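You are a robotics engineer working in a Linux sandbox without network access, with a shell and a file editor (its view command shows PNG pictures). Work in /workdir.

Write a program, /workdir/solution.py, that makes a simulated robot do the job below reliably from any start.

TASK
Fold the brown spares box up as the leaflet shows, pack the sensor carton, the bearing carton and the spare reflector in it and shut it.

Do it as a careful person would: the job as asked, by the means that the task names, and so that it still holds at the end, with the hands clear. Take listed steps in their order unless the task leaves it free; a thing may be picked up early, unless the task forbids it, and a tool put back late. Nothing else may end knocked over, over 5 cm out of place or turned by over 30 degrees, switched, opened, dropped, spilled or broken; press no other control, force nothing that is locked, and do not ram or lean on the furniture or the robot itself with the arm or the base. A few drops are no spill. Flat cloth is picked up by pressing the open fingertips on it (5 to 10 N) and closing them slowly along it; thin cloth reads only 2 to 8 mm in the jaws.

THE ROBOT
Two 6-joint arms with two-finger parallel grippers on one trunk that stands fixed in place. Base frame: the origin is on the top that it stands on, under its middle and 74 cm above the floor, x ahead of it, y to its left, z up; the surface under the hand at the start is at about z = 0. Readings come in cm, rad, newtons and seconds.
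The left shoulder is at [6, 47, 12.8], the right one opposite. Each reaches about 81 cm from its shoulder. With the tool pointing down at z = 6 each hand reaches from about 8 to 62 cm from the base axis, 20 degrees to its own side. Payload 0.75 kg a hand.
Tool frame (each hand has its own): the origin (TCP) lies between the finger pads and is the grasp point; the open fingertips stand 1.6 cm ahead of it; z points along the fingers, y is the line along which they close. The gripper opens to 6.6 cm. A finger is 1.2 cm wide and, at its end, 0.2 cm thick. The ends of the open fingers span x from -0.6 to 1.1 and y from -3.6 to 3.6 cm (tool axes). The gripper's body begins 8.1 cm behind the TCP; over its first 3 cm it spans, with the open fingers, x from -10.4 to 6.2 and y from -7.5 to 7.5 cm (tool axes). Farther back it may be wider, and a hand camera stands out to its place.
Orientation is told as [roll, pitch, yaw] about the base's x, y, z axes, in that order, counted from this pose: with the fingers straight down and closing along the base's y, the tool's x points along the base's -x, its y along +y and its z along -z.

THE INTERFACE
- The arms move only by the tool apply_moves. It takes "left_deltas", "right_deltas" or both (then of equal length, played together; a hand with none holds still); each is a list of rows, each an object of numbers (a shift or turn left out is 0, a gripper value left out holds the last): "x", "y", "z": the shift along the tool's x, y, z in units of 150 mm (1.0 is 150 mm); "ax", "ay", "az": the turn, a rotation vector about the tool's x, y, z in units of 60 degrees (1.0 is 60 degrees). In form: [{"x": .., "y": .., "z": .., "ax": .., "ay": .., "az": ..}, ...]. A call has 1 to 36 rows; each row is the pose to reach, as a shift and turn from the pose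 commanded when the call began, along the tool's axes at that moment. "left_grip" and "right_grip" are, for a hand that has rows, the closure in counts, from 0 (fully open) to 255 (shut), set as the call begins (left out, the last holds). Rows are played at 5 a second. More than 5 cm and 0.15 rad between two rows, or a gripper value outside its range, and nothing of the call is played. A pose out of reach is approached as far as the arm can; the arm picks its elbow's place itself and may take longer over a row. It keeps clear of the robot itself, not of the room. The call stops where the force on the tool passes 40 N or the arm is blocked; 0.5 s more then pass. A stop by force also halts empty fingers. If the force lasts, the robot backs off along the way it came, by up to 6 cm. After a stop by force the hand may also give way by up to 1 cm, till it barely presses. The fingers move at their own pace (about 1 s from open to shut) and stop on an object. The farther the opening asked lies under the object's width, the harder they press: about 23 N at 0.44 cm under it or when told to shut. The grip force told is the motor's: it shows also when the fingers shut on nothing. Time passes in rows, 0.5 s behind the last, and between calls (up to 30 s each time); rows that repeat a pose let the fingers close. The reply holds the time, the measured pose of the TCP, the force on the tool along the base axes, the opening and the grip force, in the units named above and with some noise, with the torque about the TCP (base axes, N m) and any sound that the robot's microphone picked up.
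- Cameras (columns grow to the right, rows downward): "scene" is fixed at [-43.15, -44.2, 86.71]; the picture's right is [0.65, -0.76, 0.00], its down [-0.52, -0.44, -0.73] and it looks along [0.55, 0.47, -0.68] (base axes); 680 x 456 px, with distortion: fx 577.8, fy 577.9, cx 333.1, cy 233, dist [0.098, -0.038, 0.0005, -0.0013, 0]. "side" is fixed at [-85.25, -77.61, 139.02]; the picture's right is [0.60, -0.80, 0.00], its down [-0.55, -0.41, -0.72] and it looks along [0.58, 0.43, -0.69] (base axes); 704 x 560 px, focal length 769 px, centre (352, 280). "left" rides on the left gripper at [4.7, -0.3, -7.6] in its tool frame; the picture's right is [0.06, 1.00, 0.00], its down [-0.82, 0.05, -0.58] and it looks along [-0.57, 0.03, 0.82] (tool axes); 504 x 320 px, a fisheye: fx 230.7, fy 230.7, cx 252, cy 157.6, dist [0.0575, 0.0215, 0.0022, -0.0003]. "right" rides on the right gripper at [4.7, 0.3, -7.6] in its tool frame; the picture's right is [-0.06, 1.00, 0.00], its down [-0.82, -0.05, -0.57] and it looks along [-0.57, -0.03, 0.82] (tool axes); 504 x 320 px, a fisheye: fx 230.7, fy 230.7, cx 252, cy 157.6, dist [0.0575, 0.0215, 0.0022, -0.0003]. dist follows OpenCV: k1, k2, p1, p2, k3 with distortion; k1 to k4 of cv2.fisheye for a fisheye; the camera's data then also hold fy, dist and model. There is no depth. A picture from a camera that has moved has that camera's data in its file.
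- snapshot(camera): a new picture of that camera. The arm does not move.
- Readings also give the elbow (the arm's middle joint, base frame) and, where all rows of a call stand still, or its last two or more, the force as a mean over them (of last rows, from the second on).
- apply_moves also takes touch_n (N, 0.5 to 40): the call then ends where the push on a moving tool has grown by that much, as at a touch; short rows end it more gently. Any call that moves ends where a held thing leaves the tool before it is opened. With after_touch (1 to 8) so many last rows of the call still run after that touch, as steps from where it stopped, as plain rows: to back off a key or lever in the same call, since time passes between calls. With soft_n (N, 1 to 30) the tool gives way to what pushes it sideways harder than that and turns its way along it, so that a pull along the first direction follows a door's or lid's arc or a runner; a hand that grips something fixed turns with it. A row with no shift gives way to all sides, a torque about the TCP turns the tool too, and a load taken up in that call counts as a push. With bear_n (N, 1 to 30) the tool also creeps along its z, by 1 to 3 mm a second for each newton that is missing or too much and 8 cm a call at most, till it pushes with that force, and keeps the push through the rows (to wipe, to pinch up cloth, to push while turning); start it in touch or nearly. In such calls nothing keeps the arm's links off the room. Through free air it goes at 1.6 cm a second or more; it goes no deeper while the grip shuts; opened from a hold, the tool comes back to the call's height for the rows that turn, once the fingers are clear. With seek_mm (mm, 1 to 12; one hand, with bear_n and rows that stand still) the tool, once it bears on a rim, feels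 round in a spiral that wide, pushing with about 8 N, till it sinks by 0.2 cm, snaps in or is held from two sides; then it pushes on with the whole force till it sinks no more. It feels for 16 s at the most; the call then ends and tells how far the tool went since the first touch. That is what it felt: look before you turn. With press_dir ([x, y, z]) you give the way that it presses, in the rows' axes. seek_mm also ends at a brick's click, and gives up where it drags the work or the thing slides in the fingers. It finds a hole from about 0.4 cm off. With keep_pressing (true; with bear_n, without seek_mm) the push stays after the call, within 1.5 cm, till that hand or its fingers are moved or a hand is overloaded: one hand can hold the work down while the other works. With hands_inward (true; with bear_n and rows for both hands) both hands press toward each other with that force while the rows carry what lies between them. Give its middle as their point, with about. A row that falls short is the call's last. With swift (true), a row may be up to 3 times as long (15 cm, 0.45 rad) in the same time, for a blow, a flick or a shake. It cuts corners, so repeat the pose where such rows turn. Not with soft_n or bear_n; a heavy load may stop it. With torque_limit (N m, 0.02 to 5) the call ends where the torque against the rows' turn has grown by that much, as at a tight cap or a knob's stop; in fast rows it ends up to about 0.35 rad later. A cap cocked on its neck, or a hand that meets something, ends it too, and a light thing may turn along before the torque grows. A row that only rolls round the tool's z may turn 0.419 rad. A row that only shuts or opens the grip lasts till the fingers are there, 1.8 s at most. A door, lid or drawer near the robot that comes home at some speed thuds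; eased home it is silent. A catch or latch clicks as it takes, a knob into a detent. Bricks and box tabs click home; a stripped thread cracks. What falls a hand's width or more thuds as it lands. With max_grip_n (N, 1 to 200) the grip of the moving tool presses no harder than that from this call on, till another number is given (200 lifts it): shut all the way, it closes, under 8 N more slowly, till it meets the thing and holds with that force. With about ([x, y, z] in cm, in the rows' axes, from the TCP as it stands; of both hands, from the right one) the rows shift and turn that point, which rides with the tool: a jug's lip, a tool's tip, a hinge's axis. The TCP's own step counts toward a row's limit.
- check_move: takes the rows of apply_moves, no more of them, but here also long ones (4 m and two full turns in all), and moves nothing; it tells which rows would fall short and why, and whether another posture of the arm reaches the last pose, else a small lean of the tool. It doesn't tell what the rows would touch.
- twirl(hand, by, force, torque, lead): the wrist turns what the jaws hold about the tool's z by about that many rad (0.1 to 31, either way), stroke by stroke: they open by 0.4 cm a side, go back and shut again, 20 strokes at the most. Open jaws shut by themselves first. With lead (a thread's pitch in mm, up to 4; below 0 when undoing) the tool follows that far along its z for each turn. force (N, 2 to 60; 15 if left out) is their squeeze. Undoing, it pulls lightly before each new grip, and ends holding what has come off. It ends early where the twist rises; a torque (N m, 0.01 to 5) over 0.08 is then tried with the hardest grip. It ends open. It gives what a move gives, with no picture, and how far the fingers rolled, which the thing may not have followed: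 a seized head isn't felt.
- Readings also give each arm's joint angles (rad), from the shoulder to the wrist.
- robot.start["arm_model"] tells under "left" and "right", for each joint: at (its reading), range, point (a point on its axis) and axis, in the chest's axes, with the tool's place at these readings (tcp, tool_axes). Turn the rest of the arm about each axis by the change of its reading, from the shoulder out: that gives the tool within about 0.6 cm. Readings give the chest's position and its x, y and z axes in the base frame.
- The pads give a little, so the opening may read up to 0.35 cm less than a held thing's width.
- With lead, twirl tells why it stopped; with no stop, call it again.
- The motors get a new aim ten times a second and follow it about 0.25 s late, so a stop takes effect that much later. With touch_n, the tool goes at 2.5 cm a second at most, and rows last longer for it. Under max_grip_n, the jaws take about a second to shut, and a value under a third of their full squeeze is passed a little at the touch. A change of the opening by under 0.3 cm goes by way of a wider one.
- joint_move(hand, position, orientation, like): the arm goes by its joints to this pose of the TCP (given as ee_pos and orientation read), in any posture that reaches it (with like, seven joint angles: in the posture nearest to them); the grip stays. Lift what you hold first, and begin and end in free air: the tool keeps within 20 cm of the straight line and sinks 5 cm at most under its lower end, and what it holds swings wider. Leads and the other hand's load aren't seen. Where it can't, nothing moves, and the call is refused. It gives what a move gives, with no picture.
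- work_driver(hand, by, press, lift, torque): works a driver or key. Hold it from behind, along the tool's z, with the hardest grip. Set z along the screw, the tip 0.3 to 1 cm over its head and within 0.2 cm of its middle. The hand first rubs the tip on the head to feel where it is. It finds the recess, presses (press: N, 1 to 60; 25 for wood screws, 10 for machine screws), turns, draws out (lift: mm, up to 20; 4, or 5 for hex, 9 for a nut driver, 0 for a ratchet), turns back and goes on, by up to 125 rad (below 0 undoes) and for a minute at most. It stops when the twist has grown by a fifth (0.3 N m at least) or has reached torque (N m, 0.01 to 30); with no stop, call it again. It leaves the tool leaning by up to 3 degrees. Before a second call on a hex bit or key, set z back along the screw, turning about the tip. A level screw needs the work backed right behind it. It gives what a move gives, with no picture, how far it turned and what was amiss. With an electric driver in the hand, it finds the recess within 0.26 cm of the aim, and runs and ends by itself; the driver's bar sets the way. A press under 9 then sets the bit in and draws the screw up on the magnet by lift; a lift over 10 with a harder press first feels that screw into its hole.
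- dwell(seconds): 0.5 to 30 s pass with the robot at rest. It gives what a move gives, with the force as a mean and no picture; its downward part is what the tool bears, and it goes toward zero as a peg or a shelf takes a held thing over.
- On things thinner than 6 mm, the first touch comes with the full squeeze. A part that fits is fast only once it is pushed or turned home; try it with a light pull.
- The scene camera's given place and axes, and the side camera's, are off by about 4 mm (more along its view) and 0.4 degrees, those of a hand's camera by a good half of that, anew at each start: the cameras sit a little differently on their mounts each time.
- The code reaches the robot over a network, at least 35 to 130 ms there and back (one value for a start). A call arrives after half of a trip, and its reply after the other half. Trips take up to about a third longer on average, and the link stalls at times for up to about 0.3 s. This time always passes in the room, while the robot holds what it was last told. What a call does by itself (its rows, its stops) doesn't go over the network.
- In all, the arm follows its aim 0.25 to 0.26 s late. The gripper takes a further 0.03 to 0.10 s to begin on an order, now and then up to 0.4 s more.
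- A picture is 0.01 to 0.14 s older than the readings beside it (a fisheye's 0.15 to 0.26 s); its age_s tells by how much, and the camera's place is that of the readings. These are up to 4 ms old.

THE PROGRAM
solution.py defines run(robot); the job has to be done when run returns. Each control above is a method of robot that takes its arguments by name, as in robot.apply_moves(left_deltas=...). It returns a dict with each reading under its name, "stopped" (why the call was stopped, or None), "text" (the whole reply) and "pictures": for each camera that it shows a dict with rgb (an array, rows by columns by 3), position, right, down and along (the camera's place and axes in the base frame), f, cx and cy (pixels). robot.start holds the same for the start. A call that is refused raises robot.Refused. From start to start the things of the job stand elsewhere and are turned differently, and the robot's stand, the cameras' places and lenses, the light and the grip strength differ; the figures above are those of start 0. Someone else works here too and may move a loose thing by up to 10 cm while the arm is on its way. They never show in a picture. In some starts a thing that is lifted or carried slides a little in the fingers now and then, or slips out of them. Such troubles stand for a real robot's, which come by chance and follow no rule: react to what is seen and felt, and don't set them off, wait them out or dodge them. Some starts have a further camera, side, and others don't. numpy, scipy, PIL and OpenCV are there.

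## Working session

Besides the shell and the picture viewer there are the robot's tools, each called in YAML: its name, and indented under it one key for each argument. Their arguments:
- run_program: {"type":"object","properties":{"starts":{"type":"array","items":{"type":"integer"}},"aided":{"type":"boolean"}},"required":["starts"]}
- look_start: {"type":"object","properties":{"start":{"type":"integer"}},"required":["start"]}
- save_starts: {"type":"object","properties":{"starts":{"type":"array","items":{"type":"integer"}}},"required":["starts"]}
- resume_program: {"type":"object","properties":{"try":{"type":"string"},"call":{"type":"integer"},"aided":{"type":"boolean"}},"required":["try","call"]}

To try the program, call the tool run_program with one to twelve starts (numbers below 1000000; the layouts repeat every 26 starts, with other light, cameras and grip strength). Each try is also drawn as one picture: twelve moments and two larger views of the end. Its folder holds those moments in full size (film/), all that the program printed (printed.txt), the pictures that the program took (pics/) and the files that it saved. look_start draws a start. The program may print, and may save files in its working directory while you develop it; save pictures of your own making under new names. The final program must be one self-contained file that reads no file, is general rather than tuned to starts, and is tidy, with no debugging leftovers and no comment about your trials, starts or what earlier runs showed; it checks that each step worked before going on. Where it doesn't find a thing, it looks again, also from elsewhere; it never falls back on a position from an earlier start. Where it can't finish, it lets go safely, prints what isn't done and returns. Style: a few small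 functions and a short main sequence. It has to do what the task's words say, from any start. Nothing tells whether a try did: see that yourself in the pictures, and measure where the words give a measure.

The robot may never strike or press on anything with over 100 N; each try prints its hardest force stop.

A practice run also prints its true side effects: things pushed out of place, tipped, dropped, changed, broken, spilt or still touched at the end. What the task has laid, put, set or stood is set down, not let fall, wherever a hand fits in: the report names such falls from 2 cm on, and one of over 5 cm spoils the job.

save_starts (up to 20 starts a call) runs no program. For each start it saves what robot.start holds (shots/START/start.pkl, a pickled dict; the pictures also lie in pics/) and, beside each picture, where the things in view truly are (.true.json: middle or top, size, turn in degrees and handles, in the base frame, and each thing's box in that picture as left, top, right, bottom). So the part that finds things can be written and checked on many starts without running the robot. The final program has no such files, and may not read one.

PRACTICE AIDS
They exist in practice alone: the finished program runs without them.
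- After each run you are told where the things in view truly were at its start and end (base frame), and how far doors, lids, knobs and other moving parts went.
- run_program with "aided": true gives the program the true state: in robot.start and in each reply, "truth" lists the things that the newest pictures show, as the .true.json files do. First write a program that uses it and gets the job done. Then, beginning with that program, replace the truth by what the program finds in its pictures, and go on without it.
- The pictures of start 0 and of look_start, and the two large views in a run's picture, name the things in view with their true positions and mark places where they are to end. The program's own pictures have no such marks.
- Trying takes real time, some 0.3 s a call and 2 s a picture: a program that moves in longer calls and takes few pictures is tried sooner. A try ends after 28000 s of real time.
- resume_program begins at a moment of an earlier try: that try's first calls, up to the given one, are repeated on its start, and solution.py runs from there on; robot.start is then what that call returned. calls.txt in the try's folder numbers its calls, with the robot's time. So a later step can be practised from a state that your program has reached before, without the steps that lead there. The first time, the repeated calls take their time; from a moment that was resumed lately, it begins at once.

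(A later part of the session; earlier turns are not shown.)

```bash
cd /workdir && cat src/f_pack.py src/g_main.py src/z_dev.py
```

```text
# ---------------------------------------------------------------------------------------------- packing
# A spare's width and its place in the box; then, of its coloured part, the colour channel, the faintest tint,
# the half sides and the heights as it lies on the tray.

Spare = namedtuple('Spare', 'width slot channel faintest half heights')
SPARES = {'sensor carton': Spare(4.0, (-3.1, -3.0), 2, 0.02, (3.5, 2.0), (0.4, 2.6)),
          'bearing carton': Spare(4.6, (4.1, -0.3), 1, 0.04, (2.3, 2.3), (0.4, 2.4)),
          'spare reflector': Spare(4.0, (-3.1, 2.4), 0, 0.2, (2.8, 1.8), (2.0, 2.2))}
COMPASS = np.stack([cos(np.arange(0, 360, 5)), sin(np.arange(0, 360, 5))])
SURVEY = [pose([x, y, 20], rz(yaw)) for x, y, yaw in ((16, -2, 0), (16, 16, 0), (30, 24, 0), (12, 27, -90), (24, 42, 0))]
GRIP_HEIGHT, CARRY_HEIGHT = 1.1, 7.2


def patches(picture, camera, spare, height):
    """The outlines of all patches of the spare's colour and about its size, as seen at this height."""
    x, y = np.mgrid[-10:55:0.125, -35:55:0.125]
    rgb = sample(cv2.GaussianBlur(picture['rgb'].astype(np.float32), (0, 0), 0.7),
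                 project(picture, camera, np.stack([x, y, height + 0 * x], -1)))
    tint = (3 * rgb[..., spare.channel] - rgb.sum(2)) / 2 / (rgb.sum(2) + 30)
    for level in np.geomspace(spare.faintest, 0.45, 24):
        for outline in cv2.findContours((tint > level).astype(np.uint8), cv2.RETR_LIST, cv2.CHAIN_APPROX_SIMPLE)[0]:
            j, i, across, down = cv2.boundingRect(outline)
            patch = tint[i:i + down, j:j + across]
            if 25 < min(patch.shape) <= max(patch.shape) < 90 and cv2.contourArea(outline, True) < 0 \
                    and (patch > 1.2 * level + 0.02).mean() > 0.08:
                yield outline[:, 0, ::-1] * 0.125 + [x.min(), y.min()]


def spot_spare(job, picture, spare, lifts=(0, 1, 2)):
    """Where a patch has the spare's outline: x, y, its lift above the tray's floor and yaw. Or None."""
    camera, yaws, fits = job.belief.camera(picture), np.arange(0, 180, 2), []
    eye, corners = camera[0], np.array(list(product(*((-half, half) for half in spare.half), spare.heights)))
    corners = np.array([corners @ rz(yaw).T for yaw in yaws])
    height = spare.heights[1] + lifts[0]
    for points, lift in product(patches(picture, camera, spare, height), lifts):
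        depth = height - eye[2]
        middle = eye[:2] + ((points.min(0) + points.max(0)) / 2 - eye[:2]) * (1 + (lift - lifts[0]) / depth)
        rays = corners + np.r_[middle, lift] - eye
        excess = (points @ COMPASS).max(0) - ((eye[:2] + rays[..., :2] * depth / rays[..., 2:]) @ COMPASS).max(1)
        shift = excess @ np.linalg.pinv(COMPASS)
        misfit = np.sqrt(((excess - shift @ COMPASS) ** 2).mean(1)) + 0.05 * (lift - lifts[0])
        fits.append((misfit.min(), *(middle + shift[misfit.argmin()]), lift, yaws[misfit.argmin()]))
    return np.array(min(fits)[1:]) if fits and min(fits)[0] < 0.4 else None


def lean_for_reach(tip):
    """The left hand leans toward its shoulder where that is far, and away from it where it is near."""
    out = (tip - SHOULDER['left']) * [1, 1, 0]
    distance = np.linalg.norm(out)
    return turned(np.radians(np.interp(distance, (14, 20, 48, 54), (-16, 0, 0, 5))) * np.cross(out / distance, Z))


def at_spare(job, spare, place, height, back=0):
    """A pose of the left hand across the spare, with the camera bracket off the pole, shoulder and leaflet."""
    def turned_to(yaw):
        tip = place[:3] + rz(yaw) @ [-back, 0, height]
        return pose(tip, lean_for_reach(tip) @ rz(yaw))

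    def drawbacks(yaw):
        x, y = bracket = place[:2] + 12 * np.array([cos(yaw), sin(yaw)])
        cramped = max(9 - np.hypot(x, y), 15 - np.linalg.norm(bracket - SHOULDER['left'][:2]), min(x - 38, 18 - y), 0)
        return not job.left.reaches(turned_to(yaw), 0.08), cramped, abs(yaw)

    yaws = (place[3] + np.arange(0, 360, 90 if spare.half[0] == spare.half[1] else 180)) % 360 - 180
    return job.left.near(*turned_to(min(yaws, key=drawbacks))[:2])


def find_spare(job, spare):
    """Seeks the spare with the scene camera, then from several poses, and follows it till the hand is close above."""
    for view in None, *SURVEY:
        place, height = spot_spare(job, job.view(job.left, view, 20) if view else job.picture(), spare), 10
        for _ in range(6):
            if place is None:
                break
            before, close = place, height < 10
            picture = job.view(job.left, at_spare(job, spare, place, height, height / 5 - 0.8), 0 if close else 12)
            place = spot_spare(job, picture, spare)
            still = place is not None and np.linalg.norm(place[:2] - before[:2]) < 1.5
            if still and close:
                return place
            place, height = before if close else place, 4 if still else 10
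    raise Failed('a spare was not found')


def draw_clear(job, spare, place):
    """Draws a spare away from what leaves no room for a finger beside it, by the shut fingertips on its top."""
    hand, (x, y, _) = job.left, job.in_box(place[:3])
    along = rz(place[3]) @ X
    way = 3 * along * np.sign(along @ ([22, 16, 0] - place[:3]))
    if max(abs(x), abs(y)) < 13.5:
        way = (job.at([*spare.slot, 0] if max(abs(x), abs(y)) < 8 else [1.2 * x, 1.2 * y, 0])[0] - place[:3]) * [1, 1, 0]
    hand.go(at_spare(job, spare, place, 5))
    hand.grip(0, rows=6)
    hand.go(at_spare(job, spare, place, 3.4))
    hand.feel_down(at_spare(job, spare, place, 1), 0.2)
    tip, R, _ = hand.goal()
    hand.go((tip + way, R, np.r_[way, 0, 0, 0]), step=0.3)
    hand.back_off(5)


def lies_in_box(job, spare, place):
    """Whether the spare lies clear of the walls and of the room that the wings and the flap need."""
    corners = [job.in_box(place[:3] + rz(place[3]) @ [*corner, 0]) for corner in product(*((-half, half) for half in spare.half))]
    return all(abs(x) < 7.8 and -7.8 < y < 6 for x, y, _ in corners)


def watch_box(job):
    job.look(job.right, np.array([0, -25, 23]), rz(90))


def set_down(job, spare):
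    """Lowers the held spare to its place till the floor bears it, allowing for how it sits in the jaws."""
    hand, (x, y) = job.left, spare.slot
    held = spot_spare(job, job.picture(hand), spare, [hand.tip()[2] - GRIP_HEIGHT])
    if held is not None:
        x += (job.in_box(hand.tip()) - job.in_box(held[:3]))[0]
    lean = lean_for_reach(job.at([x, y, 0])[0])
    hand.go(job.at([x, y, CARRY_HEIGHT], lean), job.at([x, y, GRIP_HEIGHT + 0.7], lean), step=1)
    hand.feel_down(job.at([x, y, GRIP_HEIGHT - 0.6], lean), 0.25)


def pack(job, spare):
    """Takes a spare across its width, sets it down in its place in the box and checks how it lies."""
    hand = job.left

    def check_grip():
        if abs(hand.gap - spare.width) > 0.8:
            raise Failed('the spare is not in the jaws')

    watch_box(job)
    place = find_spare(job, spare)
    hand.go(at_spare(job, spare, place, 3.2), gap=min(spare.width + 2, OPEN))
    if not hand.feel_down(at_spare(job, spare, place, GRIP_HEIGHT), 0.4) \
            and hand.tip()[2] > place[2] + spare.heights[1] - 0.6:
        return draw_clear(job, spare, place)
    hand.grip(0, 18, rows=6)
    check_grip()
    above = job.at([*spare.slot, CARRY_HEIGHT])[0]
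    hand.go(at_spare(job, spare, place, CARRY_HEIGHT - place[2]), pose(above, lean_for_reach(above) @ rz(job.place()[2])), step=1.5)
    watch_box(job)
    check_grip()
    set_down(job, spare)
    check_grip()
    hand.grip(spare.width + 0.9)
    hand.back_off(8, step=1.5)
    place = spot_spare(job, job.view(hand, at_spare(job, spare, np.r_[above[:2], 0, job.place()[2]], 10, 1.2)), spare)
    return place is not None and lies_in_box(job, spare, place)


def shut_lid(job):
    """Swings the lid over with the right hand while the left one steadies the box and then tucks the flap in."""
    left, right, lean = job.left, job.right, rx(28) @ rz(90)
    hinge, reach = along_lid(4.8, 90), 8

    def behind(slope, room=0):
        return job.at(along_lid(20.8, slope) - [0, room, 2.5], rx(slope / 3.2) @ rz(90))

    def on_lid(angle):
        return job.at(hinge + reach * spoke(90 - angle) + 0.3 * spoke(180 - angle), lean, push=3 * spoke(-min(1.5 * angle, 90)))

    def lower(*angles):
        for angle in angles:
            right.go(on_lid(angle), step=0.4)
            if right.load > 22 and angle < 88:
                raise Failed('the lid has met a wall')

    steady_box(job)
    look_at_lid(job)
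    right.over(behind(job.angle('back'), 1.5), 22, gap=0)
    right.go(*(behind(slope) for slope in np.linspace(job.angle('back'), UPRIGHT, 7)),
             job.at(hinge + 8 * Z - 0.7 * Y, lean), step=1)
    lower(15, 30, 40, 45, 50, 55)
    left.go(job.at([0, 11, 8], rx(-30)), step=1)
    lower(62, 69)
    job.expect({'back': 89, 'lid': 68})
    job.look(left, np.array([0, 20, 12]), rx(-20) @ rz(-90))
    reach = (job.in_box(right.tip()) - hinge) @ spoke(90 - 69)
    left.go(job.at([0, 16, 8], rx(-30)), job.at([0, 10.5, 7.8], rx(-30)), gap=0)
    lower(73)
    left.go(*(job.at([0, y, 7.1], rx(-30)) for y in (8.5, 7.6, 6.9, 6.9)), step=0.4)
    lower(77, 80)
    left.go(job.at([0, 10, 8], rx(-30)), step=0.4)
    lower(84, 87, 90)
    job.wait(8)
    right.back_off(2, step=0.4)
    job.expect({'back': 89, 'lid': 90, 'flap': 89, **dict.fromkeys(WINGS, 89)})
    left.park()
    look_at_floor(job, ['lid'])
    return job.angle('lid') > 84


# ---------------------------------------------------------------------------------------------- the job

FIRST_VIEWS = {'right': [pose([17, -22, 15], rz(90)), pose([14, -16, 15], rz(10))],
               'left': [pose([18, 2, 15], rx(-10) @ rz(-90)), pose([16, -3, 15], rx(-22) @ rz(-10))]}
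MORE_VIEWS = {'right': [pose([22, -18, 14], rz(165)), pose([23, -14, 6], ry(-30) @ rz(90)),
                        pose([11, -22, 6], ry(30) @ rz(90)), pose([22, -14, 12], rz(-60))],
              'left': [pose([22, -2, 12], rx(-10) @ rz(-165)), pose([16, -7, 7], rx(-5) @ rz(-30)),
                       pose([15, -2, 8], rx(-28))]}


def let_go(job):
    """Opens the hands, draws them back and parks them."""
    for hand in job.left, job.right:
        for retreat in (lambda: hand.back_off(0.6), lambda: hand.grip(min(hand.gap + 1.5, OPEN) * (hand.gap > 0.1)),
                        lambda: hand.back_off(6), hand.settle, hand.park):
            try:
                retreat()
            except (Failed, job.robot.Refused):
                continue


def persist(job, step, *arguments):
    """Repeats a step till it finds its work done, and tells whether it came to that."""
    for _ in range(7):
        try:
            if step(job, *arguments):
                return True
        except (Failed, job.robot.Refused):
            let_go(job)
    return False


def clear_hands(job):
    job.left.park()
    job.right.park()
    return True


STEPS = [('finding the blank', clear_hands), ('finding the blank', calibrate, FIRST_VIEWS),
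         ('placing the blank', slide_blank), ('placing the blank', calibrate, MORE_VIEWS),
         *(('the sides', fold_side, side) for side in SIDES),
         ('the ears', carry, EAR_PLACE), *(('the ears', fold_ear, ear) for ear in EARS),
         ('the front wall', crease_front), ('the front wall', carry, TURN_PLACE, FRONT_PLACE),
         ('the front wall', roll_front), ('the front wall', latch_front), ('the back wall', fold_back),
         *(('the wings', fold_wing, wing) for wing in WINGS), ('the flap', fold_flap),
         *((f'packing the {name}', pack, spare) for name, spare in SPARES.items()),
         ('shutting the lid', shut_lid), ('clearing the hands', clear_hands)]


def run(robot):
    job = Job(robot)
    for i, (_, *step) in enumerate(STEPS):
        if not persist(job, *step):
            let_go(job)
            print('Not done:', ', '.join(dict.fromkeys(name for name, *_ in STEPS[i:])))
            return


# ======== development add-on
import pickle, sys, time, traceback
np.set_printoptions(precision=2, suppress=True, linewidth=250)
_log = open('log.txt', 'w'); _dat = open('dat.pkl', 'wb'); _lk = open('looks.pkl', 'wb'); _raw = open('raw.pkl', 'wb')
def LOG(*a): print(*a, file=_log, flush=True)
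SH = {'left side': ('S+', ('side', 1)), 'right side': ('S-', ('side', -1)), 'left front ear': ('FE+', ('front ear', 1)), 'right front ear': ('FE-', ('front ear', -1)), 'left back ear': ('BE+', ('back ear', 1)), 'right back ear': ('BE-', ('back ear', -1)), 'front wall': ('FW', 'front'), 'wall top': ('WT', 'top'), 'inner wall': ('IW', 'inner'), 'back wall': ('BW', 'back'), 'lid': ('LID', 'lid'), 'left lid wing': ('W+', ('wing', 1)), 'right lid wing': ('W-', ('wing', -1)), 'lid flap': ('FL', 'flap')}
class D: calls = 0; T = {}; shown = {}; box = None; job = None; items = {}
def note(rep):
    for t in rep.get('truth') or []:
        if t['name'][17:] in SH and 'now' in t: D.T[SH[t['name'][17:]][0]] = t['now']
        elif t['name'] == 'brown spares box':
            yaw = t['yaw'] % 360 - 180; D.T['t'] = t['tilt']; D.box = np.r_[t['centre'][:2] + (rz(yaw) @ Y)[:2] * 8.15 * (1 - cos(t['tilt'])) * (1 if D.T.get('FW', 0) > 80 else -1), yaw]
        elif t['name'] in ('sensor carton', 'bearing carton', 'spare reflector', 'leaflet', 'spares tray'): D.items[t['name']] = (*t['centre'], t['yaw'], t['tilt'])
class Proxy:
    def __init__(s, r): s.r, s.start, s.Refused = r, r.start, r.Refused; note(r.start)
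    def __getattr__(s, n):
        def f(**k):
            fr = [x for x in traceback.extract_stack()[:-1] if x.name not in ('go', 'move', 'wait', 'over', 'grip', 'back_off', '<lambda>', '<listcomp>')][-1]
            try: rep = getattr(s.r, n)(**k)
            except s.Refused as e: LOG('!! REFUSED', fr.name, fr.lineno, e); raise
            D.calls += 1; note(rep); D.at = f'{fr.name}:{fr.lineno}'
            if n == 'apply_moves': D.hands = [h for h in ('left', 'right') if h + '_deltas' in k]
            return rep
        return f
_take = Job.take
def take(s, rep):
    _take(s, rep); o = []
    for h in getattr(D, 'hands', []):
        a = getattr(s, h); pickle.dump((D.calls, h, a.aim, a.told, a.way, a.wrench, rep[h + '_force'], rep[h + '_torque'], rep['stopped']), _raw); _raw.flush(); B = rz(-s.place()[2]); f = lambda v, n=1: ','.join(f'{x:.{n}f}' for x in v)
        o.append(f"{h[0]} {f(s.in_box(a.tip()))} e{f(B @ (a.tip() - a.goal()[0]))} F{f(B @ rep[h + '_force'], 0)} w{a.gap:.2f}/{a.squeeze:.0f}")
    if D.box is not None and np.abs((D.box - D.shown.get('box', 0)) / [.25, .25, 1.5]).max() > 1: o.append('box ' + ','.join(f'{x:.1f}' for x in D.box)); D.shown['box'] = D.box
    for k, v in D.T.items():
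        if abs(v - D.shown.get(k, 0)) > 1.6: o.append(f'{k}={v:.0f}'); D.shown[k] = v
    for k, v in D.items.items():
        if np.abs((np.array(v) - D.shown.get(k, 0)) / [.3, .3, .3, 4, 4]).max() > 1: o.append(f'{k.replace("spares ", "")[:3]}{v}'.replace(' ', '')); D.shown[k] = np.array(v)
    LOG(' ', D.calls, D.at, *o)
    for l in rep['text'].split('\n'):
        if l and not l.startswith(('time_s', 'left_', 'right_', 'chest', 'left joints', 'right joints', 'stops so')): LOG('!!', D.calls, D.at, l[:130])
    return rep
Job.take = take
_pic = Job.picture
def pic(s, hand=None):
    p = _pic(s, hand); p['call'] = D.calls; p['way'] = hand.way.copy() if hand else None; p['true'] = (D.box, dict(D.T), dict(D.items))
    pickle.dump(('pic', {k: cv2.imencode('.png', v)[1] if k == 'rgb' else v for k, v in p.items() if k != 'kinds'}, s.belief.state.copy()), _lk); _lk.flush()
    return p
Job.picture = pic
_fit = Belief.fit
def fit(s, pictures, *a):
    D.fit = r = _fit(s, pictures, *a)
    if sys._getframe(1).f_code.co_name != 'track': LOG('C', pictures[0]['name'], r[0], round(r[1], 2), s.state[:3] - (0 if D.box is None else D.box), (s.state[OFFSET.get(pictures[0]['name'], SLACK)] * 1000).round(), (s.state[SLACK] * 1000).round())
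    return r
Belief.fit = fit
_track = Belief.track
def track(s, pictures, unsure):
    pickle.dump(('track', [p['call'] for p in pictures], unsure, s.state.copy(), s.spread.copy()), _lk); _lk.flush()
    ok = _track(s, pictures, unsure); T = dict(D.T); T['BW'] = T.get('BW', 0) - T.get('t', 0)
    LOG('V', D.calls, 'ok' if ok else 'LOST', D.fit[0], round(D.fit[1], 2), s.state[:3].round(1), '' if D.box is None else (s.state[:3] - D.box).round(1), *(f'{n}={s.state[FOLD[k]]:.0f}' + (f'/{T.get(n, 0):.0f}' if D.T else '') for n, k in [*SH.values(), ('t', 'floor')] if k in unsure or D.T and abs(s.state[FOLD[k]] - T.get(n, 0)) > 4))
    return ok
Belief.track = track
_init = Failed.__init__
def finit(s, *a):
    D.fails = getattr(D, 'fails', 0) + 1
    if D.fails > MAXFAIL: raise SystemExit
    LOG('!! FAILED', D.calls, *[str(x)[:60] for x in a], [f'{x.name}:{x.lineno}' for x in traceback.extract_stack()[-5:-1]]); _init(s, *a)
Failed.__init__ = finit
MAXFAIL = 3
def run(robot):
    try: _run(robot)
    except SystemExit: LOG('## CUT')
def _run(robot):
    D.job = job = Job(Proxy(robot)); first = 0
    if RESUME:
        first, D.calls, job.belief.state, job.belief.spread, hands, extra, D.T = pickle.loads(RESUME); job.__dict__.update(extra); D.shown = dict(D.T)
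        for h, d in zip((job.left, job.right), hands): h.__dict__.update(d)
    if 'experiment' in globals(): return experiment(job)
    for i, (name, *step) in list(enumerate(STEPS + [('end', lambda job: True)]))[first:]:
        pickle.dump((i, D.calls, job.belief.state, job.belief.spread, [{k: v for k, v in h.__dict__.items() if k != 'job'} for h in (job.left, job.right)], {k: v for k, v in job.__dict__.items() if k not in ('robot', 'belief', 'left', 'right')}, D.T), _dat); _dat.flush()
        LOG('#', i, D.calls, step[0].__name__, str(step[1:])[:20], time.strftime('%H:%M:%S'))
        if i >= UNTIL: return
        D.n = 0
        def once(job, *a, f=step[0]):
            D.n += 1
            if D.n > (8 if f in (fold_side, slide_blank) else 3): raise SystemExit
            return f(job, *a)
        if not persist(job, once, *step[1:]):
            LOG('## GAVE UP'); let_go(job); print('Not done:', name); return
_spot = spot_spare
def spot_spare(job, picture, spare, *a):
    r = _spot(job, picture, spare, *a); n = [k for k in SPARES if SPARES[k] == spare][0]; t = D.items.get(n); p = 90 if 'bear' in n else 180
    LOG('S', D.calls, picture['name'], n[:3], None if r is None else r.round(1), '' if r is None or t is None else f'err {(r[:2] - t[:2]).round(1)} {(r[3] - t[3] + p / 2) % p - p / 2:.0f}')
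    return r
```

```bash
cd /workdir && cat src/a_arm.py src/b_hand.py src/d_job.py
```

```text
"""Folds the spares box as its leaflet shows, packs the three spares and shuts the lid.

Lengths are in cm, forces in N, joint angles in rad and all other angles in degrees.
"""
import re
from collections import namedtuple
from itertools import product

import cv2
import numpy as np
from scipy.spatial.transform import Rotation

X, Y, Z = np.eye(3)
DOWN = np.diag([-1.0, 1.0, -1.0])


class Failed(Exception):
    """A step didn't work out."""


def cos(a):
    return np.cos(np.radians(a))


def sin(a):
    return np.sin(np.radians(a))


def turned(vector):
    return cv2.Rodrigues(np.asarray(vector, float))[0]


def turn_of(R):
    return Rotation.from_matrix(R).as_rotvec()


def rx(a):
    return turned(np.radians(a) * X)


def ry(a):
    return turned(np.radians(a) * Y)


def rz(a):
    return turned(np.radians(a) * Z)


# ---------------------------------------------------------------------------------------------- the arms

SHOULDER = {'left': np.array([6.0, 47.0, 12.8]), 'right': np.array([6.0, -47.0, 12.8])}
UPPER, BEND, FORE, HAND = np.hypot(6, 30), np.arctan2(6, 30), 30.0, 19.97
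LOWEST, HIGHEST = np.array([-3, -1.78, 0.3, -3, 0.1, -3.05]), np.array([3, 1.2, 3.05, 3, 2.17, 3.05])
TIP, OPEN = np.array([0.3, 0.0, 1.6]), 6.6
STIFFNESS = np.array([65, 180, 130, 65, 125, 10.0])
SAG, FRICTION, LOAD_FRICTION, PLAY = np.array([[0, 13.7, 6.4, 31, 21.7, 0], [4.5, 1.9, 0, 3.4, 2, 5.6],
                                               [0, 7.1, 9.6, 7.4, 5.9, 0], [3, 0, 0, 6, 3, 2]]) / 1000


def links(q):
    """Upper arm, forearm, tool axes and joint axes at these joint angles."""
    waist = turned(q[0] * Z)
    elbow = waist @ turned((q[1] + q[2]) * Y)
    rolled = elbow @ turned(q[3] * Z)
    R = rolled @ turned(q[4] * Y) @ turned(q[5] * Z)
    axes = np.array([Z, waist @ Y, waist @ Y, elbow @ Z, rolled @ Y, R @ Z])
    return UPPER * waist @ turned((q[1] + BEND) * Y) @ Z, FORE * elbow @ Z, R, axes


def forward(side, q):
    upper, fore, R, _ = links(q)
    return SHOULDER[side] + upper + fore + HAND * R @ Z, R


def inverse(side, p, R):
    wrist = p - HAND * R @ Z - SHOULDER[side]
    fold = np.arccos(np.clip((wrist @ wrist - UPPER ** 2 - FORE ** 2) / (2 * UPPER * FORE), -1, 1))
    waist = np.arctan2(wrist[1], wrist[0])
    lean = np.arctan2(np.hypot(*wrist[:2]), wrist[2]) - np.arctan2(FORE * np.sin(fold), UPPER + FORE * np.cos(fold))
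    M = (turned(waist * Z) @ turned((lean + fold) * Y)).T @ R
    return np.array([waist, lean - BEND, fold + BEND, np.arctan2(M[1, 2], M[0, 2]),
                     np.arccos(np.clip(M[2, 2], -1, 1)), np.arctan2(M[2, 1], -M[2, 0])])


def lead(q, way, wrench):
    """How far the soft joints must be aimed past q to stand there, moving this way and pushing so."""
    upper, fore, R, axes = links(q)
    beyond = np.outer([1, 1, 0, 0, 0, 0], upper), np.outer([1, 1, 1, 0, 0, 0], fore)
    weight = (np.cross(beyond[0] / 30 + beyond[1] / 31.5 + R @ [-0.03, 0, 0.214], -Z) * axes).sum(1)
    torque = np.cross(axes, sum(beyond) + R @ (HAND * Z + TIP)) @ wrench[:3] / 100 + axes @ wrench[3:]
    return torque / STIFFNESS - SAG * weight + way * (PLAY + FRICTION + LOAD_FRICTION * np.abs(weight))


def pose(tip, R=np.eye(3), finger=0.0, push=(0, 0, 0)):
    """A pose of the fingertips' middle, turned by R from straight down, with the wrench it exerts.

    The point that stands at tip and pushes lies finger cm along the tool's y."""
    R = R @ DOWN
    return np.array(tip, float) - finger * R @ Y, R, np.r_[push, np.cross(finger * R @ Y, push) / 100]


def between(a, b, share):
    return a[0] + share * (b[0] - a[0]), a[1] @ turned(share * turn_of(a[1].T @ b[1])), a[2] + share * (b[2] - a[2])


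class Hand:
    """One arm. Poses are true ones: its joint offsets, sag and friction are made up for."""

    def __init__(self, job, side):
        self.job, self.side, self.way, self.wrench = job, side, np.zeros(6), np.zeros(6)
        self.read(job.robot.start)
        self.aim, self.q = (self.told[0] + 0.55 * Z, self.told[1]), self.joints()

    def read(self, reply):
        R = Rotation.from_euler('xyz', reply[self.side + '_orientation']).as_matrix() @ DOWN
        self.told = np.array(reply[self.side + '_ee_pos'], float), R
        self.gap, self.squeeze = reply[self.side + '_opening'], reply[self.side + '_grasp_force']
        self.load = reply[self.side + '_force'][2]

    def joints(self):
        return inverse(self.side, *self.told) - PLAY * self.way

    def offset(self):
        return self.job.belief.state[OFFSET[self.side]]

    def tip(self, finger=0):
        """Where the middle of the fingertips is, or (+1, -1) one of them."""
        p, R = forward(self.side, self.joints() + self.offset())
        return p + R @ (TIP + finger * self.gap / 2 * Y)

    def goal(self):
        p, R = forward(self.side, self.q + self.offset())
        return p + R @ TIP, R, self.wrench

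    def solve(self, goal):
        return inverse(self.side, goal[0] - goal[1] @ TIP, goal[1]) - self.offset()

    def reaches(self, goal, margin=0.0):
        q = self.solve(goal)
        return ((LOWEST + margin < q) & (q < HIGHEST - margin)).all()

    def near(self, tip, R):
        """The free pose at tip, drawn toward the middle of the arm's range as far as it takes to reach it."""
        out = (tip - SHOULDER[self.side]) * [1, 1, 0]
        pull = out * (35 / np.linalg.norm(out) - 1)
        goals = [(tip + share * pull, R, np.zeros(6)) for share in np.linspace(0, 1, 30)]
        return next((goal for goal in goals if self.reaches(goal, 0.02)), goals[0])

    def rows(self, goals):
        """The rows of one call that lead through these poses."""
        (p0, R0), rows = self.aim, []
        for goal in goals:
            q = self.solve(goal)
            self.way, self.q, self.wrench = np.clip(self.way + (q - self.q) / 0.004, -1, 1), q, goal[2]
            p, R = forward(self.side, q + lead(q, self.way, self.wrench))
            shift, turn = p - self.aim[0], turn_of(self.aim[1].T @ R)
            share = 1 / max(1, np.linalg.norm(shift) / 4.8, np.linalg.norm(turn) / 0.145)
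            self.aim = p, R = self.aim[0] + share * shift, self.aim[1] @ turned(share * turn)
            row = np.r_[R0.T @ (p - p0) / 15, turn_of(R0.T @ R) / np.radians(60)]
            rows.append(dict(zip(('x', 'y', 'z', 'ax', 'ay', 'az'), row.tolist())))
        return rows

    def settle(self, load=0.0):
        """Works out from the readings what the motors aim at, in free air or borne up by a load."""
        self.q, self.wrench = self.joints(), np.zeros(6)
        self.aim = forward(self.side, self.q + lead(self.q, self.way, np.r_[-load * Z, 0, 0, 0]))

    def softness(self):
        """How far the fingertips yield upward per newton."""
        free, pressed = (forward(self.side, self.q + lead(self.q, 0, np.r_[f * Z, 0, 0, 0]))[0] for f in (0, 1))
        return (pressed - free)[2]

    def go(self, *goals, **how):
        """Moves through the poses; a long roll takes the way round that the wrist allows."""
        goals = list(goals or [self.goal()])
        q = self.solve(goals[0])
        if abs(q[5] - self.q[5]) > 2:
            goals.insert(0, ((self.goal()[0] + goals[0][0]) / 2, links((q + self.q) / 2)[2], self.wrench))
        return self.job.move({self: goals}, **how)

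    def grip(self, gap, squeeze=200, rows=4):
        """Opens or shuts the jaws where they are."""
        self.go(*[self.goal()] * rows, gap=gap, squeeze=squeeze)

    def feel_down(self, goal, step):
        """Sinks to the pose in small steps. Tells whether it got there before it bore on something."""
        start = self.goal()
        for share in np.linspace(0, 1, int(np.linalg.norm(goal[0] - start[0]) / step) + 2)[1:]:
            self.go(between(start, goal, share))
            if self.load > 6:
                return False
        return True

    def back_off(self, distance, **how):
        tip, R, _ = self.goal()
        self.go(self.near(tip - distance * R @ Z, R), **how)

    def over(self, goal, height, **how):
        """Travels at this height at least to above the pose, and down to it."""
        ends = [self.near(np.r_[tip[:2], max(tip[2], height)], R) for tip, R, _ in (self.goal(), goal)]
        if self.goal()[0][2] < height - 1:
            self.go(ends[0])
        self.go(ends[1], goal, **how)

    def park(self):
        if np.linalg.norm(self.goal()[0] - PARK[self.side][0]) > 4:
            self.over(PARK[self.side], 20)
            self.settle()


PARK = {'left': pose([32, 45, 22]), 'right': pose([27, -40, 24], rz(20))}


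class Job:
    """The robot, its two hands and what is known of the box."""

    def __init__(self, robot):
        self.robot, self.belief, self.clicks = robot, Belief(), 0
        self.left, self.right = Hand(self, 'left'), Hand(self, 'right')

    def take(self, reply):
        self.left.read(reply)
        self.right.read(reply)
        self.clicks += sum(line.count('click') for line in reply['text'].split('\n') if line.startswith('heard'))
        return reply

    def wait(self, seconds):
        self.take(self.robot.dwell(seconds=seconds))

    def move(self, goals, step=2.5, turn=0.1, gap=None, squeeze=200):
        """Leads the hands through their poses in step. Tells whether all that they held stayed in the jaws."""
        paths = {hand: [hand.goal()] for hand in goals}
        for ends in zip(*goals.values()):
            legs = [(path, path[-1], end) for path, end in zip(paths.values(), ends)]
            n = max(int(np.linalg.norm(change) / most) + 1 for _, a, b in legs
                    for change, most in ((b[0] - a[0], step), (turn_of(a[1].T @ b[1]), turn), (b[2] - a[2], 3)))
            for path, a, b in legs:
                path += [between(a, b, (k + 1) / n) for k in range(n)]
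        if not all(hand.reaches(goal) for hand in goals for goal in goals[hand]):
            raise Failed('a pose is out of reach')
        grips = {} if gap is None else {hand.side + '_grip': round(255 * (1 - gap / OPEN)) for hand in goals}
        done, kept = 1, True
        while done < len(path):
            rows = {hand.side + '_deltas': hand.rows(paths[hand][done:done + 36]) for hand in goals}
            reply = self.take(self.robot.apply_moves(**rows, **grips, **({'max_grip_n': squeeze} if grips else {})))
            done += 36
            if reply['stopped'] or 'short by' in reply['text']:
                for hand in goals:
                    hand.settle(0.72 * hand.load)
                if 'left the tool' not in reply['text']:
                    raise Failed(reply['stopped'] or 'a move fell short')
                row = re.search(r'stopped in row (\d+)', reply['text'])
                done, kept = done - 36 + int(row[1]) if row else done, False
        return kept

    def angle(self, fold):
        return self.belief.state[FOLD[fold]]

    def expect(self, angles):
        for fold, angle in angles.items():
            self.belief.state[FOLD[fold]] = angle

    def place(self):
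        return self.belief.state[:3].copy()

    def at(self, tip, R=np.eye(3), finger=0.0, push=(0, 0, 0), place=None):
        """A pose given in the frame of the box, where it is or at another place (x, y, yaw)."""
        x, y, yaw = self.place() if place is None else place
        return pose(rz(yaw) @ tip + [x, y, 0], rz(yaw) @ R, finger, rz(yaw) @ push)

    def in_box(self, point):
        x, y, yaw = self.place()
        return rz(-yaw) @ (point - np.array([x, y, 0]))

    def picture(self, hand=None):
        """A new picture of a hand's camera, or of the scene camera."""
        name = hand.side if hand else 'scene'
        picture = dict(self.robot.snapshot(camera=name)['pictures'][name], name=name)
        if hand:
            picture.update(told=hand.told, joints=hand.joints())
        return dict(picture, kinds=card_and_bench(picture))

    def view(self, hand, goal, height=0):
        """A picture from this pose, with the jaws open and the arm at rest."""
        hand.over(goal, height, gap=OPEN)
        self.wait(0.5)
        hand.settle()
        return self.picture(hand)

    def look(self, hand, tip, R, unsure=None):
        """Finds the box anew from a pose in its frame; unsure gives the angles that some folds may have."""
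        for rise in (0, 0, 6, 12):
            before = self.place()
            pictures = [self.view(hand, self.at(tip + rise * Z, R), tip[2]), self.picture()]
            if self.belief.track(pictures, unsure or {}) and (np.abs(self.place() - before) < [3, 3, 12]).all():
                return
        raise Failed('the box was not recognised')
```

```bash
cd /workdir && cat src/c_eye.py; cat mk S L C
```

```text
# ---------------------------------------------------------------------------------------------- the box's shape
# The box's frame lies in the middle of its floor, with the front wall toward +y and the lid toward -y.

CARD = 0.3


def blank():
    """Per panel: its parent, the flat way outward over its crease, how far out that lies, and its outline."""
    def whole(*half):
        return list(half) + [(-x, y) for x, y in half[::-1]]

    panels = {'floor': (None, Y, -8.15, whole((8.65, 8.15), (8.65, -8.15))),
              'front': ('floor', Y, 8.15, whole((8.65, 12.95), (8.65, 8.15))),
              'top': ('front', Y, 12.95, whole((8.4, 13.65), (8.4, 12.95))),
              'inner': ('top', Y, 13.65, whole((8.15, 18.35), (8.4, 13.65))),
              'back': (None, -Y, 8.15, whole((8.65, -8.15), (8.65, -12.95))),
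              'lid': ('back', -Y, 12.95, whole((8.25, -12.95), (8.25, -28.25))),
              'flap': ('lid', -Y, 28.25, whole((7.7, -28.25), (6.5, -32.25)))}
    for s in (1, -1):
        for name, parent, way, crease, outline in (
                ('side', 'floor', s * X, 8.65, [(8.65, 7.8), (13.45, 7.8), (13.45, -7.8), (8.65, -7.8)]),
                ('front ear', ('side', s), Y, 7.8, [(8.95, 7.8), (8.95, 13.8), (12.2, 13.8), (13.3, 11.8), (13.3, 7.8)]),
                ('back ear', ('side', s), -Y, 7.8, [(8.95, -7.8), (13.3, -7.8), (13.3, -11.3), (12.2, -13.2), (8.95, -13.2)]),
                ('tab', 'inner', Y, 18.35, [(3.1, 18.35), (3.3, 18.6), (6.3, 18.6), (6.5, 18.35)]),
                ('wing', 'lid', s * X, 8.25, [(8.25, -13.45), (9.3, -13.85), (10.3, -14.9), (11.3, -16.4),
                                              (12.17, -18), (12.17, -26.1), (8.25, -27.65)])):
            panels[name, s] = parent, way, crease, [(s * x, y) for x, y in outline[::s]]
    return panels


def walls(outline):
    """The half spaces (normal, distance) that bound a flat panel."""
    corners = np.pad(outline, ((0, 0), (0, 1)))
    normals = np.cross(Z, np.roll(corners, -1, 0) - corners)
    normals /= np.linalg.norm(normals, axis=1)[:, None]
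    return np.r_[normals, [Z, -Z]], np.r_[(normals * corners).sum(1), CARD, 0]


def rims():
    """Points along the upper and lower rim of all panels: panel, place, normal of the cut, normal of the face."""
    points = []
    for i, (_, _, _, outline) in enumerate(PANELS.values()):
        for a, b, normal in zip(np.array(outline), np.roll(outline, -1, 0), WALLS[i][0]):
            n = int(np.linalg.norm(b - a) / 0.6)
            points += [(i, np.r_[a + (b - a) * (k + 0.5) / n, z], normal, face)
                       for k in range(n) for z, face in ((CARD, Z), (0, -Z))]
    return [np.array(column) for column in zip(*points)]


PANELS = blank()
WALLS = [walls(panel[3]) for panel in PANELS.values()]
RIM_PANEL, RIM_POINT, RIM_CUT, RIM_FACE = rims()
FOLD = {name: 3 + i for i, name in enumerate(PANELS)}


def frames(state):
    """Rotations and shifts that take each flat panel to its place; state is x, y, yaw and the fold angles."""
    placed = {None: (rz(state[2]), np.r_[state[:2], 0])}
    for name, (parent, way, crease, _) in PANELS.items():
        R, t = placed[parent]
        fold, hinge = turned(np.radians(state[FOLD[name]]) * np.array([way[1], -way[0], 0])), crease * way + CARD / 2 * Z
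        placed[name] = R @ fold, t + R @ (hinge - fold @ hinge)
    return [np.array(column) for column in zip(*(placed[name] for name in PANELS))]


def covered(state, eye, rays):
    """Which of these rays from the eye meet the box."""
    hit = np.zeros(len(rays), bool)
    for R, t, (normals, distances) in zip(*frames(state), WALLS):
        normals = normals @ R.T
        rate = normals @ rays.T + 1e-9
        reach = (distances - normals @ (eye - t))[:, None] / rate
        hit |= np.where(rate < 0, reach, 0).max(0) < np.where(rate > 0, reach, np.inf).min(0)
    return hit


def silhouette(state, eye):
    """The rim points that the eye sees against the background, their places, and the ways along and outward."""
    R, t = (part[RIM_PANEL] for part in frames(state))
    point, cut, face = (np.einsum('nij,nj->ni', R, v) for v in (RIM_POINT, RIM_CUT, RIM_FACE))
    ray, along = point + t - eye, np.cross(cut, face)
    out = np.cross(along, ray)
    out *= (np.sign((out * (cut + face)).sum(1)) / np.linalg.norm(out, axis=1))[:, None]
    i = np.flatnonzero((ray * cut).sum(1) * (ray * face).sum(1) < 0)
    for gap in (0.05, 0.5):
        i = i[~covered(state, eye, ray[i] + gap * out[i])]
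    return i, (point + t)[i], along[i], out[i]


# ---------------------------------------------------------------------------------------------- seeing

def project(picture, camera, points):
    """Pixels of base-frame points, for a camera (place, axes) with the picture's lens."""
    x, y, z = np.moveaxis((points - camera[0]) @ camera[1], -1, 0)
    k = picture.get('dist', np.zeros(5))
    if picture.get('model') == 'fisheye':
        r = np.hypot(x, y) + 1e-9
        a = np.arctan2(r, z)
        u, v = np.array([x, y]) * a * np.polyval([k[3], k[2], k[1], k[0], 1], a * a) / r
    else:
        x, y = np.clip([x / z, y / z], -1, 1)
        r = x * x + y * y
        u, v = np.array([x, y]) * np.polyval([k[4], k[1], k[0], 1], r)
        u, v = u + 2 * k[2] * x * y + k[3] * (r + 2 * x * x), v + 2 * k[3] * x * y + k[2] * (r + 2 * y * y)
    return np.stack([picture['cx'] + picture['f'] * u, picture['cy'] + picture.get('fy', picture['f']) * v], -1)


def sample(image, pixels):
    return cv2.remap(image, pixels.astype(np.float32), None, cv2.INTER_LINEAR)


def card_and_bench(picture):
    """Per pixel the redness, and +1 for card, -1 for the green bench, 0 for anything else."""
    r, g, b = cv2.split(cv2.GaussianBlur(picture['rgb'].astype(np.float32), (0, 0), 0.8))
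    light = r + g + b + 30
    red, warm = (r - g) / light, (r - b) / light
    greenish = (red < -0.02) & (g > b)
    bench_red, bench_warm = (np.median(red[greenish]), np.median(warm[greenish])) if greenish.mean() > 0.02 else (-0.06, 0)
    card = (red > bench_red + 0.04) & ((warm > bench_warm + 0.06 + 0.04 * (light < 450)) | (r > 248)) & (light > 170)
    return red, card.astype(np.float32) - ((red < bench_red + 0.03) & (light > 140))


def find_edges(picture, camera, state, reach):
    """For the silhouette's points: rim index, pixel of the card's edge within reach, its normal; and how many
    points the picture contradicts."""
    red, kind = picture['kinds']
    i, points, along, out = silhouette(state, camera[0])
    pixel = project(picture, camera, points)
    normal = (project(picture, camera, points + 0.05 * along) - pixel)[:, ::-1] * [1, -1]
    outward = np.sign(((project(picture, camera, points + 0.05 * out) - pixel) * normal).sum(1))
    normal *= (outward / np.linalg.norm(normal, axis=1))[:, None]
    steps = np.arange(-reach - 4, reach + 4.1, 0.5)
    red, kind = (sample(image, pixel[:, None] + steps[:, None] * normal[:, None]) for image in (red, kind))
    score = (red[:, 5:-11] - red[:, 11:-5]) * (kind[:, 1:-15] > 0.5) * (kind[:, 15:-1] < -0.5)
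    best = (score / (1 + (steps[8:-8] / reach) ** 2)).argmax(1)
    ramp = np.take_along_axis(red, best[:, None] + np.arange(1, 16), 1)
    ramp = (ramp - ramp[:, -1:]) / (ramp[:, :1] - ramp[:, -1:] + 1e-9)
    edge = pixel + (steps[best] + 0.25 + ramp.clip(0, 1).sum(1) / 2)[:, None] * normal
    found, middle = score.max(1) > 0.02, len(steps) // 2
    return i[found], edge[found], normal[found], ((kind[:, middle - 8] < -0.5) | (kind[:, middle + 8] > 0.5)).sum()


SHAPE = 3 + len(PANELS)
MOUNT = {name: slice(SHAPE + 6 * i, SHAPE + 6 * i + 6) for i, name in enumerate(('left', 'right', 'scene'))}
OFFSET = {name: slice(SHAPE + 18 + 6 * i, SHAPE + 24 + 6 * i) for i, name in enumerate(('left', 'right'))}
SLACK = slice(SHAPE + 30, SHAPE + 36)


class Belief:
    """A Kalman filter over the box's place and folds, the cameras' mounts and the arms' joint offsets."""

    def __init__(self):
        spread = np.r_[np.zeros(SHAPE), np.repeat([0.07, 0.004, 0.07, 0.004, 0.5, 0.008], 3), np.full(12, 0.035), np.zeros(6)]
        self.state, self.spread = np.zeros(len(spread)), np.diag(spread ** 2)

    def doubt(self, index, spread):
        """Forgets all about these values but their mean."""
        index = np.arange(len(self.state))[index]
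        self.spread[index, :] = self.spread[:, index] = 0
        self.spread[index, index] = np.square(spread)

    def camera(self, picture, state=None):
        """Where the picture's camera truly was: place and axes."""
        state, name = self.state if state is None else state, picture['name']
        place, axes, R = picture['position'], np.c_[picture['right'], picture['down'], picture['along']], np.eye(3)
        if name in SHOULDER:
            told_p, told_R = picture['told']
            p, R = forward(name, picture['joints'] + state[OFFSET[name]] + state[SLACK])
            place, axes = p + R @ told_R.T @ (place - told_p), R @ told_R.T @ axes
        return place + R @ state[MOUNT[name]][:3], axes @ turned(state[MOUNT[name]][3:])

    def seat_camera(self, picture):
        """Finds how a hand's camera sits on its mount from the corners of the open fingertips."""
        camera = self.camera(picture, np.zeros_like(self.state))
        p, R = forward(picture['name'], picture['joints'])
        x, y = np.mgrid[-0.7:0.71:0.02, -0.7:0.71:0.02]
        wedge = 1 - ((y > 0) & (x < -0.24 * y)).astype(np.float32)
        x, y = np.mgrid[-1.4:1.41:0.02, -1.4:1.41:0.02]
        rows, shifts = [], []
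        for s in (1, -1):
            corner = np.array([0.9, 3.32 * s, 1.6])
            patch = p + (corner + np.stack([x, s * y, 0 * x], -1)) @ R.T
            match = cv2.matchTemplate(sample(picture['rgb'].mean(2, np.float32), project(picture, camera, patch)),
                                      wedge, cv2.TM_CCOEFF_NORMED)
            if match.max() < 0.9:
                return False
            ray = corner - R.T @ (camera[0] - p)
            rows += [[-1, 0, ray[0] / ray[2]], [0, -1, ray[1] / ray[2]]]
            shifts += list((np.array(np.unravel_index(match.argmax(), match.shape)) * 0.02 - 0.7) * [1, s])
        self.state[MOUNT[picture['name']]][:3] = np.linalg.lstsq(rows, shifts, rcond=None)[0]
        return True

    def search(self, pictures, yaws):
        """Puts the box, folded as believed, where it explains these pictures best."""
        x, y = np.mgrid[-25:60, -75:45]
        bench, best = np.stack([x, y, 0 * x], -1), -np.inf
        views = [(c[0], sample(p['kinds'][1], project(p, c, bench))) for p in pictures for c in [self.camera(p)]]
        trial = self.state.copy()
        trial[:2] = np.round(trial[:2])
        for trial[2] in yaws:
            score = sum(cv2.filter2D(kind - 0.2 * (kind > 0), -1, covered(trial, eye, bench.reshape(-1, 3) - eye).reshape(x.shape).astype(np.float32),
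                                     anchor=(int(trial[1]) + 75, int(trial[0]) + 25), borderType=cv2.BORDER_CONSTANT)
                        for eye, kind in views)
            score[(x < 0) | (x > 35)] = -np.inf
            if score.max() > best:
                best, self.state[:3] = score.max(), (x.flat[score.argmax()], y.flat[score.argmax()], trial[2])

    def scan(self, pictures, fold, angles):
        """Sets a fold to that of the angles at which its edges show best; the believed one wins a tie."""
        believed, scores = self.state[FOLD[fold]], []
        for self.state[FOLD[fold]] in angles:
            edges = [find_edges(picture, self.camera(picture), self.state, 3) for picture in pictures]
            scores.append(sum(len(found) - wrong for found, _, _, wrong in edges))
        self.state[FOLD[fold]] = angles[np.argmax(scores - np.abs(np.array(angles) - believed) / 20)]

    def fit(self, pictures, reaches=(16, 8, 4, 3)):
        """Takes the pictures' edges in. Gives how many agree, and their share of those that can be judged."""
        self.state[SLACK] = 0
        self.doubt(SLACK, [0.003, 0.003, 0.003, 0.005, 0.004, 0.006])
        free = np.flatnonzero(np.diag(self.spread) > 0)
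        prior, known = self.state[free], np.linalg.inv(self.spread[np.ix_(free, free)])
        nudges = np.diag(np.sqrt(np.diag(self.spread)) / 1000)[free]

        def misses(state):
            R, t = frames(state)
            points = np.einsum('nij,nj->ni', R[RIM_PANEL], RIM_POINT) + t[RIM_PANEL]
            return np.concatenate([((project(picture, self.camera(picture, state), points[i]) - edge) * normal).sum(1)
                                   for picture, (i, edge, normal, _) in zip(pictures, edges)])

        for reach in reaches:
            edges = [find_edges(picture, self.camera(picture), self.state, reach) for picture in pictures]
            miss, step = misses(self.state), np.zeros(len(free))
            slope = np.array([(misses(self.state + nudge) - miss) / nudge.sum() for nudge in nudges]).T
            for scale in np.geomspace(reach, max(reach / 6, 1.2), 8):
                weight = 0.3 / scale / (1 + ((miss + slope @ step) / scale) ** 2) ** 2
                total = known + slope.T * weight @ slope
                step = np.linalg.solve(total, known @ (prior - self.state[free]) - slope.T * weight @ miss)
            self.state[free] += step
        self.spread[np.ix_(free, free)] = np.linalg.inv(total)
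        agree = (np.abs(miss + slope @ step) < 2).sum()
        return agree, agree / max(agree + sum(edge[3] for edge in edges), 1)

    def track(self, pictures, unsure):
        """Follows the box in new pictures, and searches for it if it has gone. Tells whether it was found."""
        state, spread = self.state, self.spread
        for lost in (False, True):
            self.state = state.copy()
            if lost:
                self.search(pictures, state[2] + np.arange(-60, 61, 5))
            for scanned in (False, True):
                self.spread = spread.copy()
                self.state[SHAPE:] = state[SHAPE:]
                self.doubt(slice(0, SHAPE), np.r_[1.5, 1.5, 6, np.where(self.state[3:SHAPE] > 3, 4, 0)])
                self.doubt([FOLD[fold] for fold in unsure], 4 if scanned else 20)
                agree, share = self.fit(pictures, (6, 4, 3) if scanned else (16, 8, 4))
                for fold in () if scanned else unsure:
                    self.state[FOLD[fold]] = state[FOLD[fold]]
                    self.scan(pictures, fold, unsure[fold])
            if agree > 30 and share > 0.75:
                return True
        self.state, self.spread = state, spread
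        return False


#!/usr/bin/env python3
"""mk [final] | mk UNTIL [RUNFOLDER STEP] [+exp]"""
import sys,pickle,glob
a=[x for x in sys.argv[1:] if x[0]!='+']; src=''.join(open(f).read() for f in sorted(glob.glob('/workdir/src/[a-y]_*.py')))
if a[:1]!=['final']:
    res=None
    if len(a)>1:
        f=open(glob.glob(f'/workdir/runs/{a[1]}')[0]+'/dat.pkl','rb')
        while True:
            d=pickle.load(f)
            if d[0]==int(a[2].split(':')[0]): res=pickle.dumps((int(a[2].split(':')[-1]),*d[1:])); print('resume at call',d[1]); break
    src+=open('/workdir/src/z_dev.py').read()+''.join(open(f'/workdir/dev/{x[1:]}.py').read() for x in sys.argv[1:] if x[0]=='+')+f'UNTIL={a[0] if a else 99}\nRESUME={res!r}\n'
open('/workdir/solution.py','w').write(src); compile(src,'s','exec')
#!/usr/bin/env python3
"""S RUNNO : per start the step calls, the alarms and the last true angles"""
import sys,glob,re
for d in sorted(glob.glob(f'/workdir/runs/{sys.argv[1]}*'),key=lambda d:int(d.split('start')[1])):
    L=open(d+'/log.txt').read().split('\n'); print('==',d.split('/')[-1],' '.join(':'.join(l.split()[1:3]) for l in L if l[:1]=='#'))
    seen=set()
    for l in L:
        if (l[:2]=='!!' and 'heard' not in l and 'left the tool' not in l and 'FAILED' not in l) or 'LOST' in l or ('FAILED' in l and not re.search('stopped in|fell short',l)): print('  ',re.sub(r'out of reach, approached as far as the arm can|\(the readings.*|the force on the tool passed its limit','',l)[:130])
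        for m in re.findall(r'(?:lea|tra)\([^)]*\)',l):
            if m[:3] in seen: print('   moved',*l.split()[:2],m)
            seen.add(m[:3])
    T=dict(x for l in L if l[:2]=='  ' for x in re.findall(r' ([A-Z]+[+-]?)=(-?\d+)',l))
    if T: print('  ',' '.join(f'{k}={v}' for k,v in T.items()))
#!/bin/bash
# L RUNGLOB [regex] : summary lines of logs (default: everything but per-call lines)
for d in /workdir/runs/$1; do echo "== $(basename $d)"; grep -E "${2:-^[^ ]}" $d/log.txt | cut -c1-${W:-170} | tail -${N:-70}; done
#!/bin/bash
# C RUNGLOB FROM TO : log lines between two calls
awk -v a=$2 -v b=$3 '/^  /{n=$1} n>=a&&n<=b' /workdir/runs/$1/log.txt | cut -c1-${W:-170} | head -${N:-90}
```

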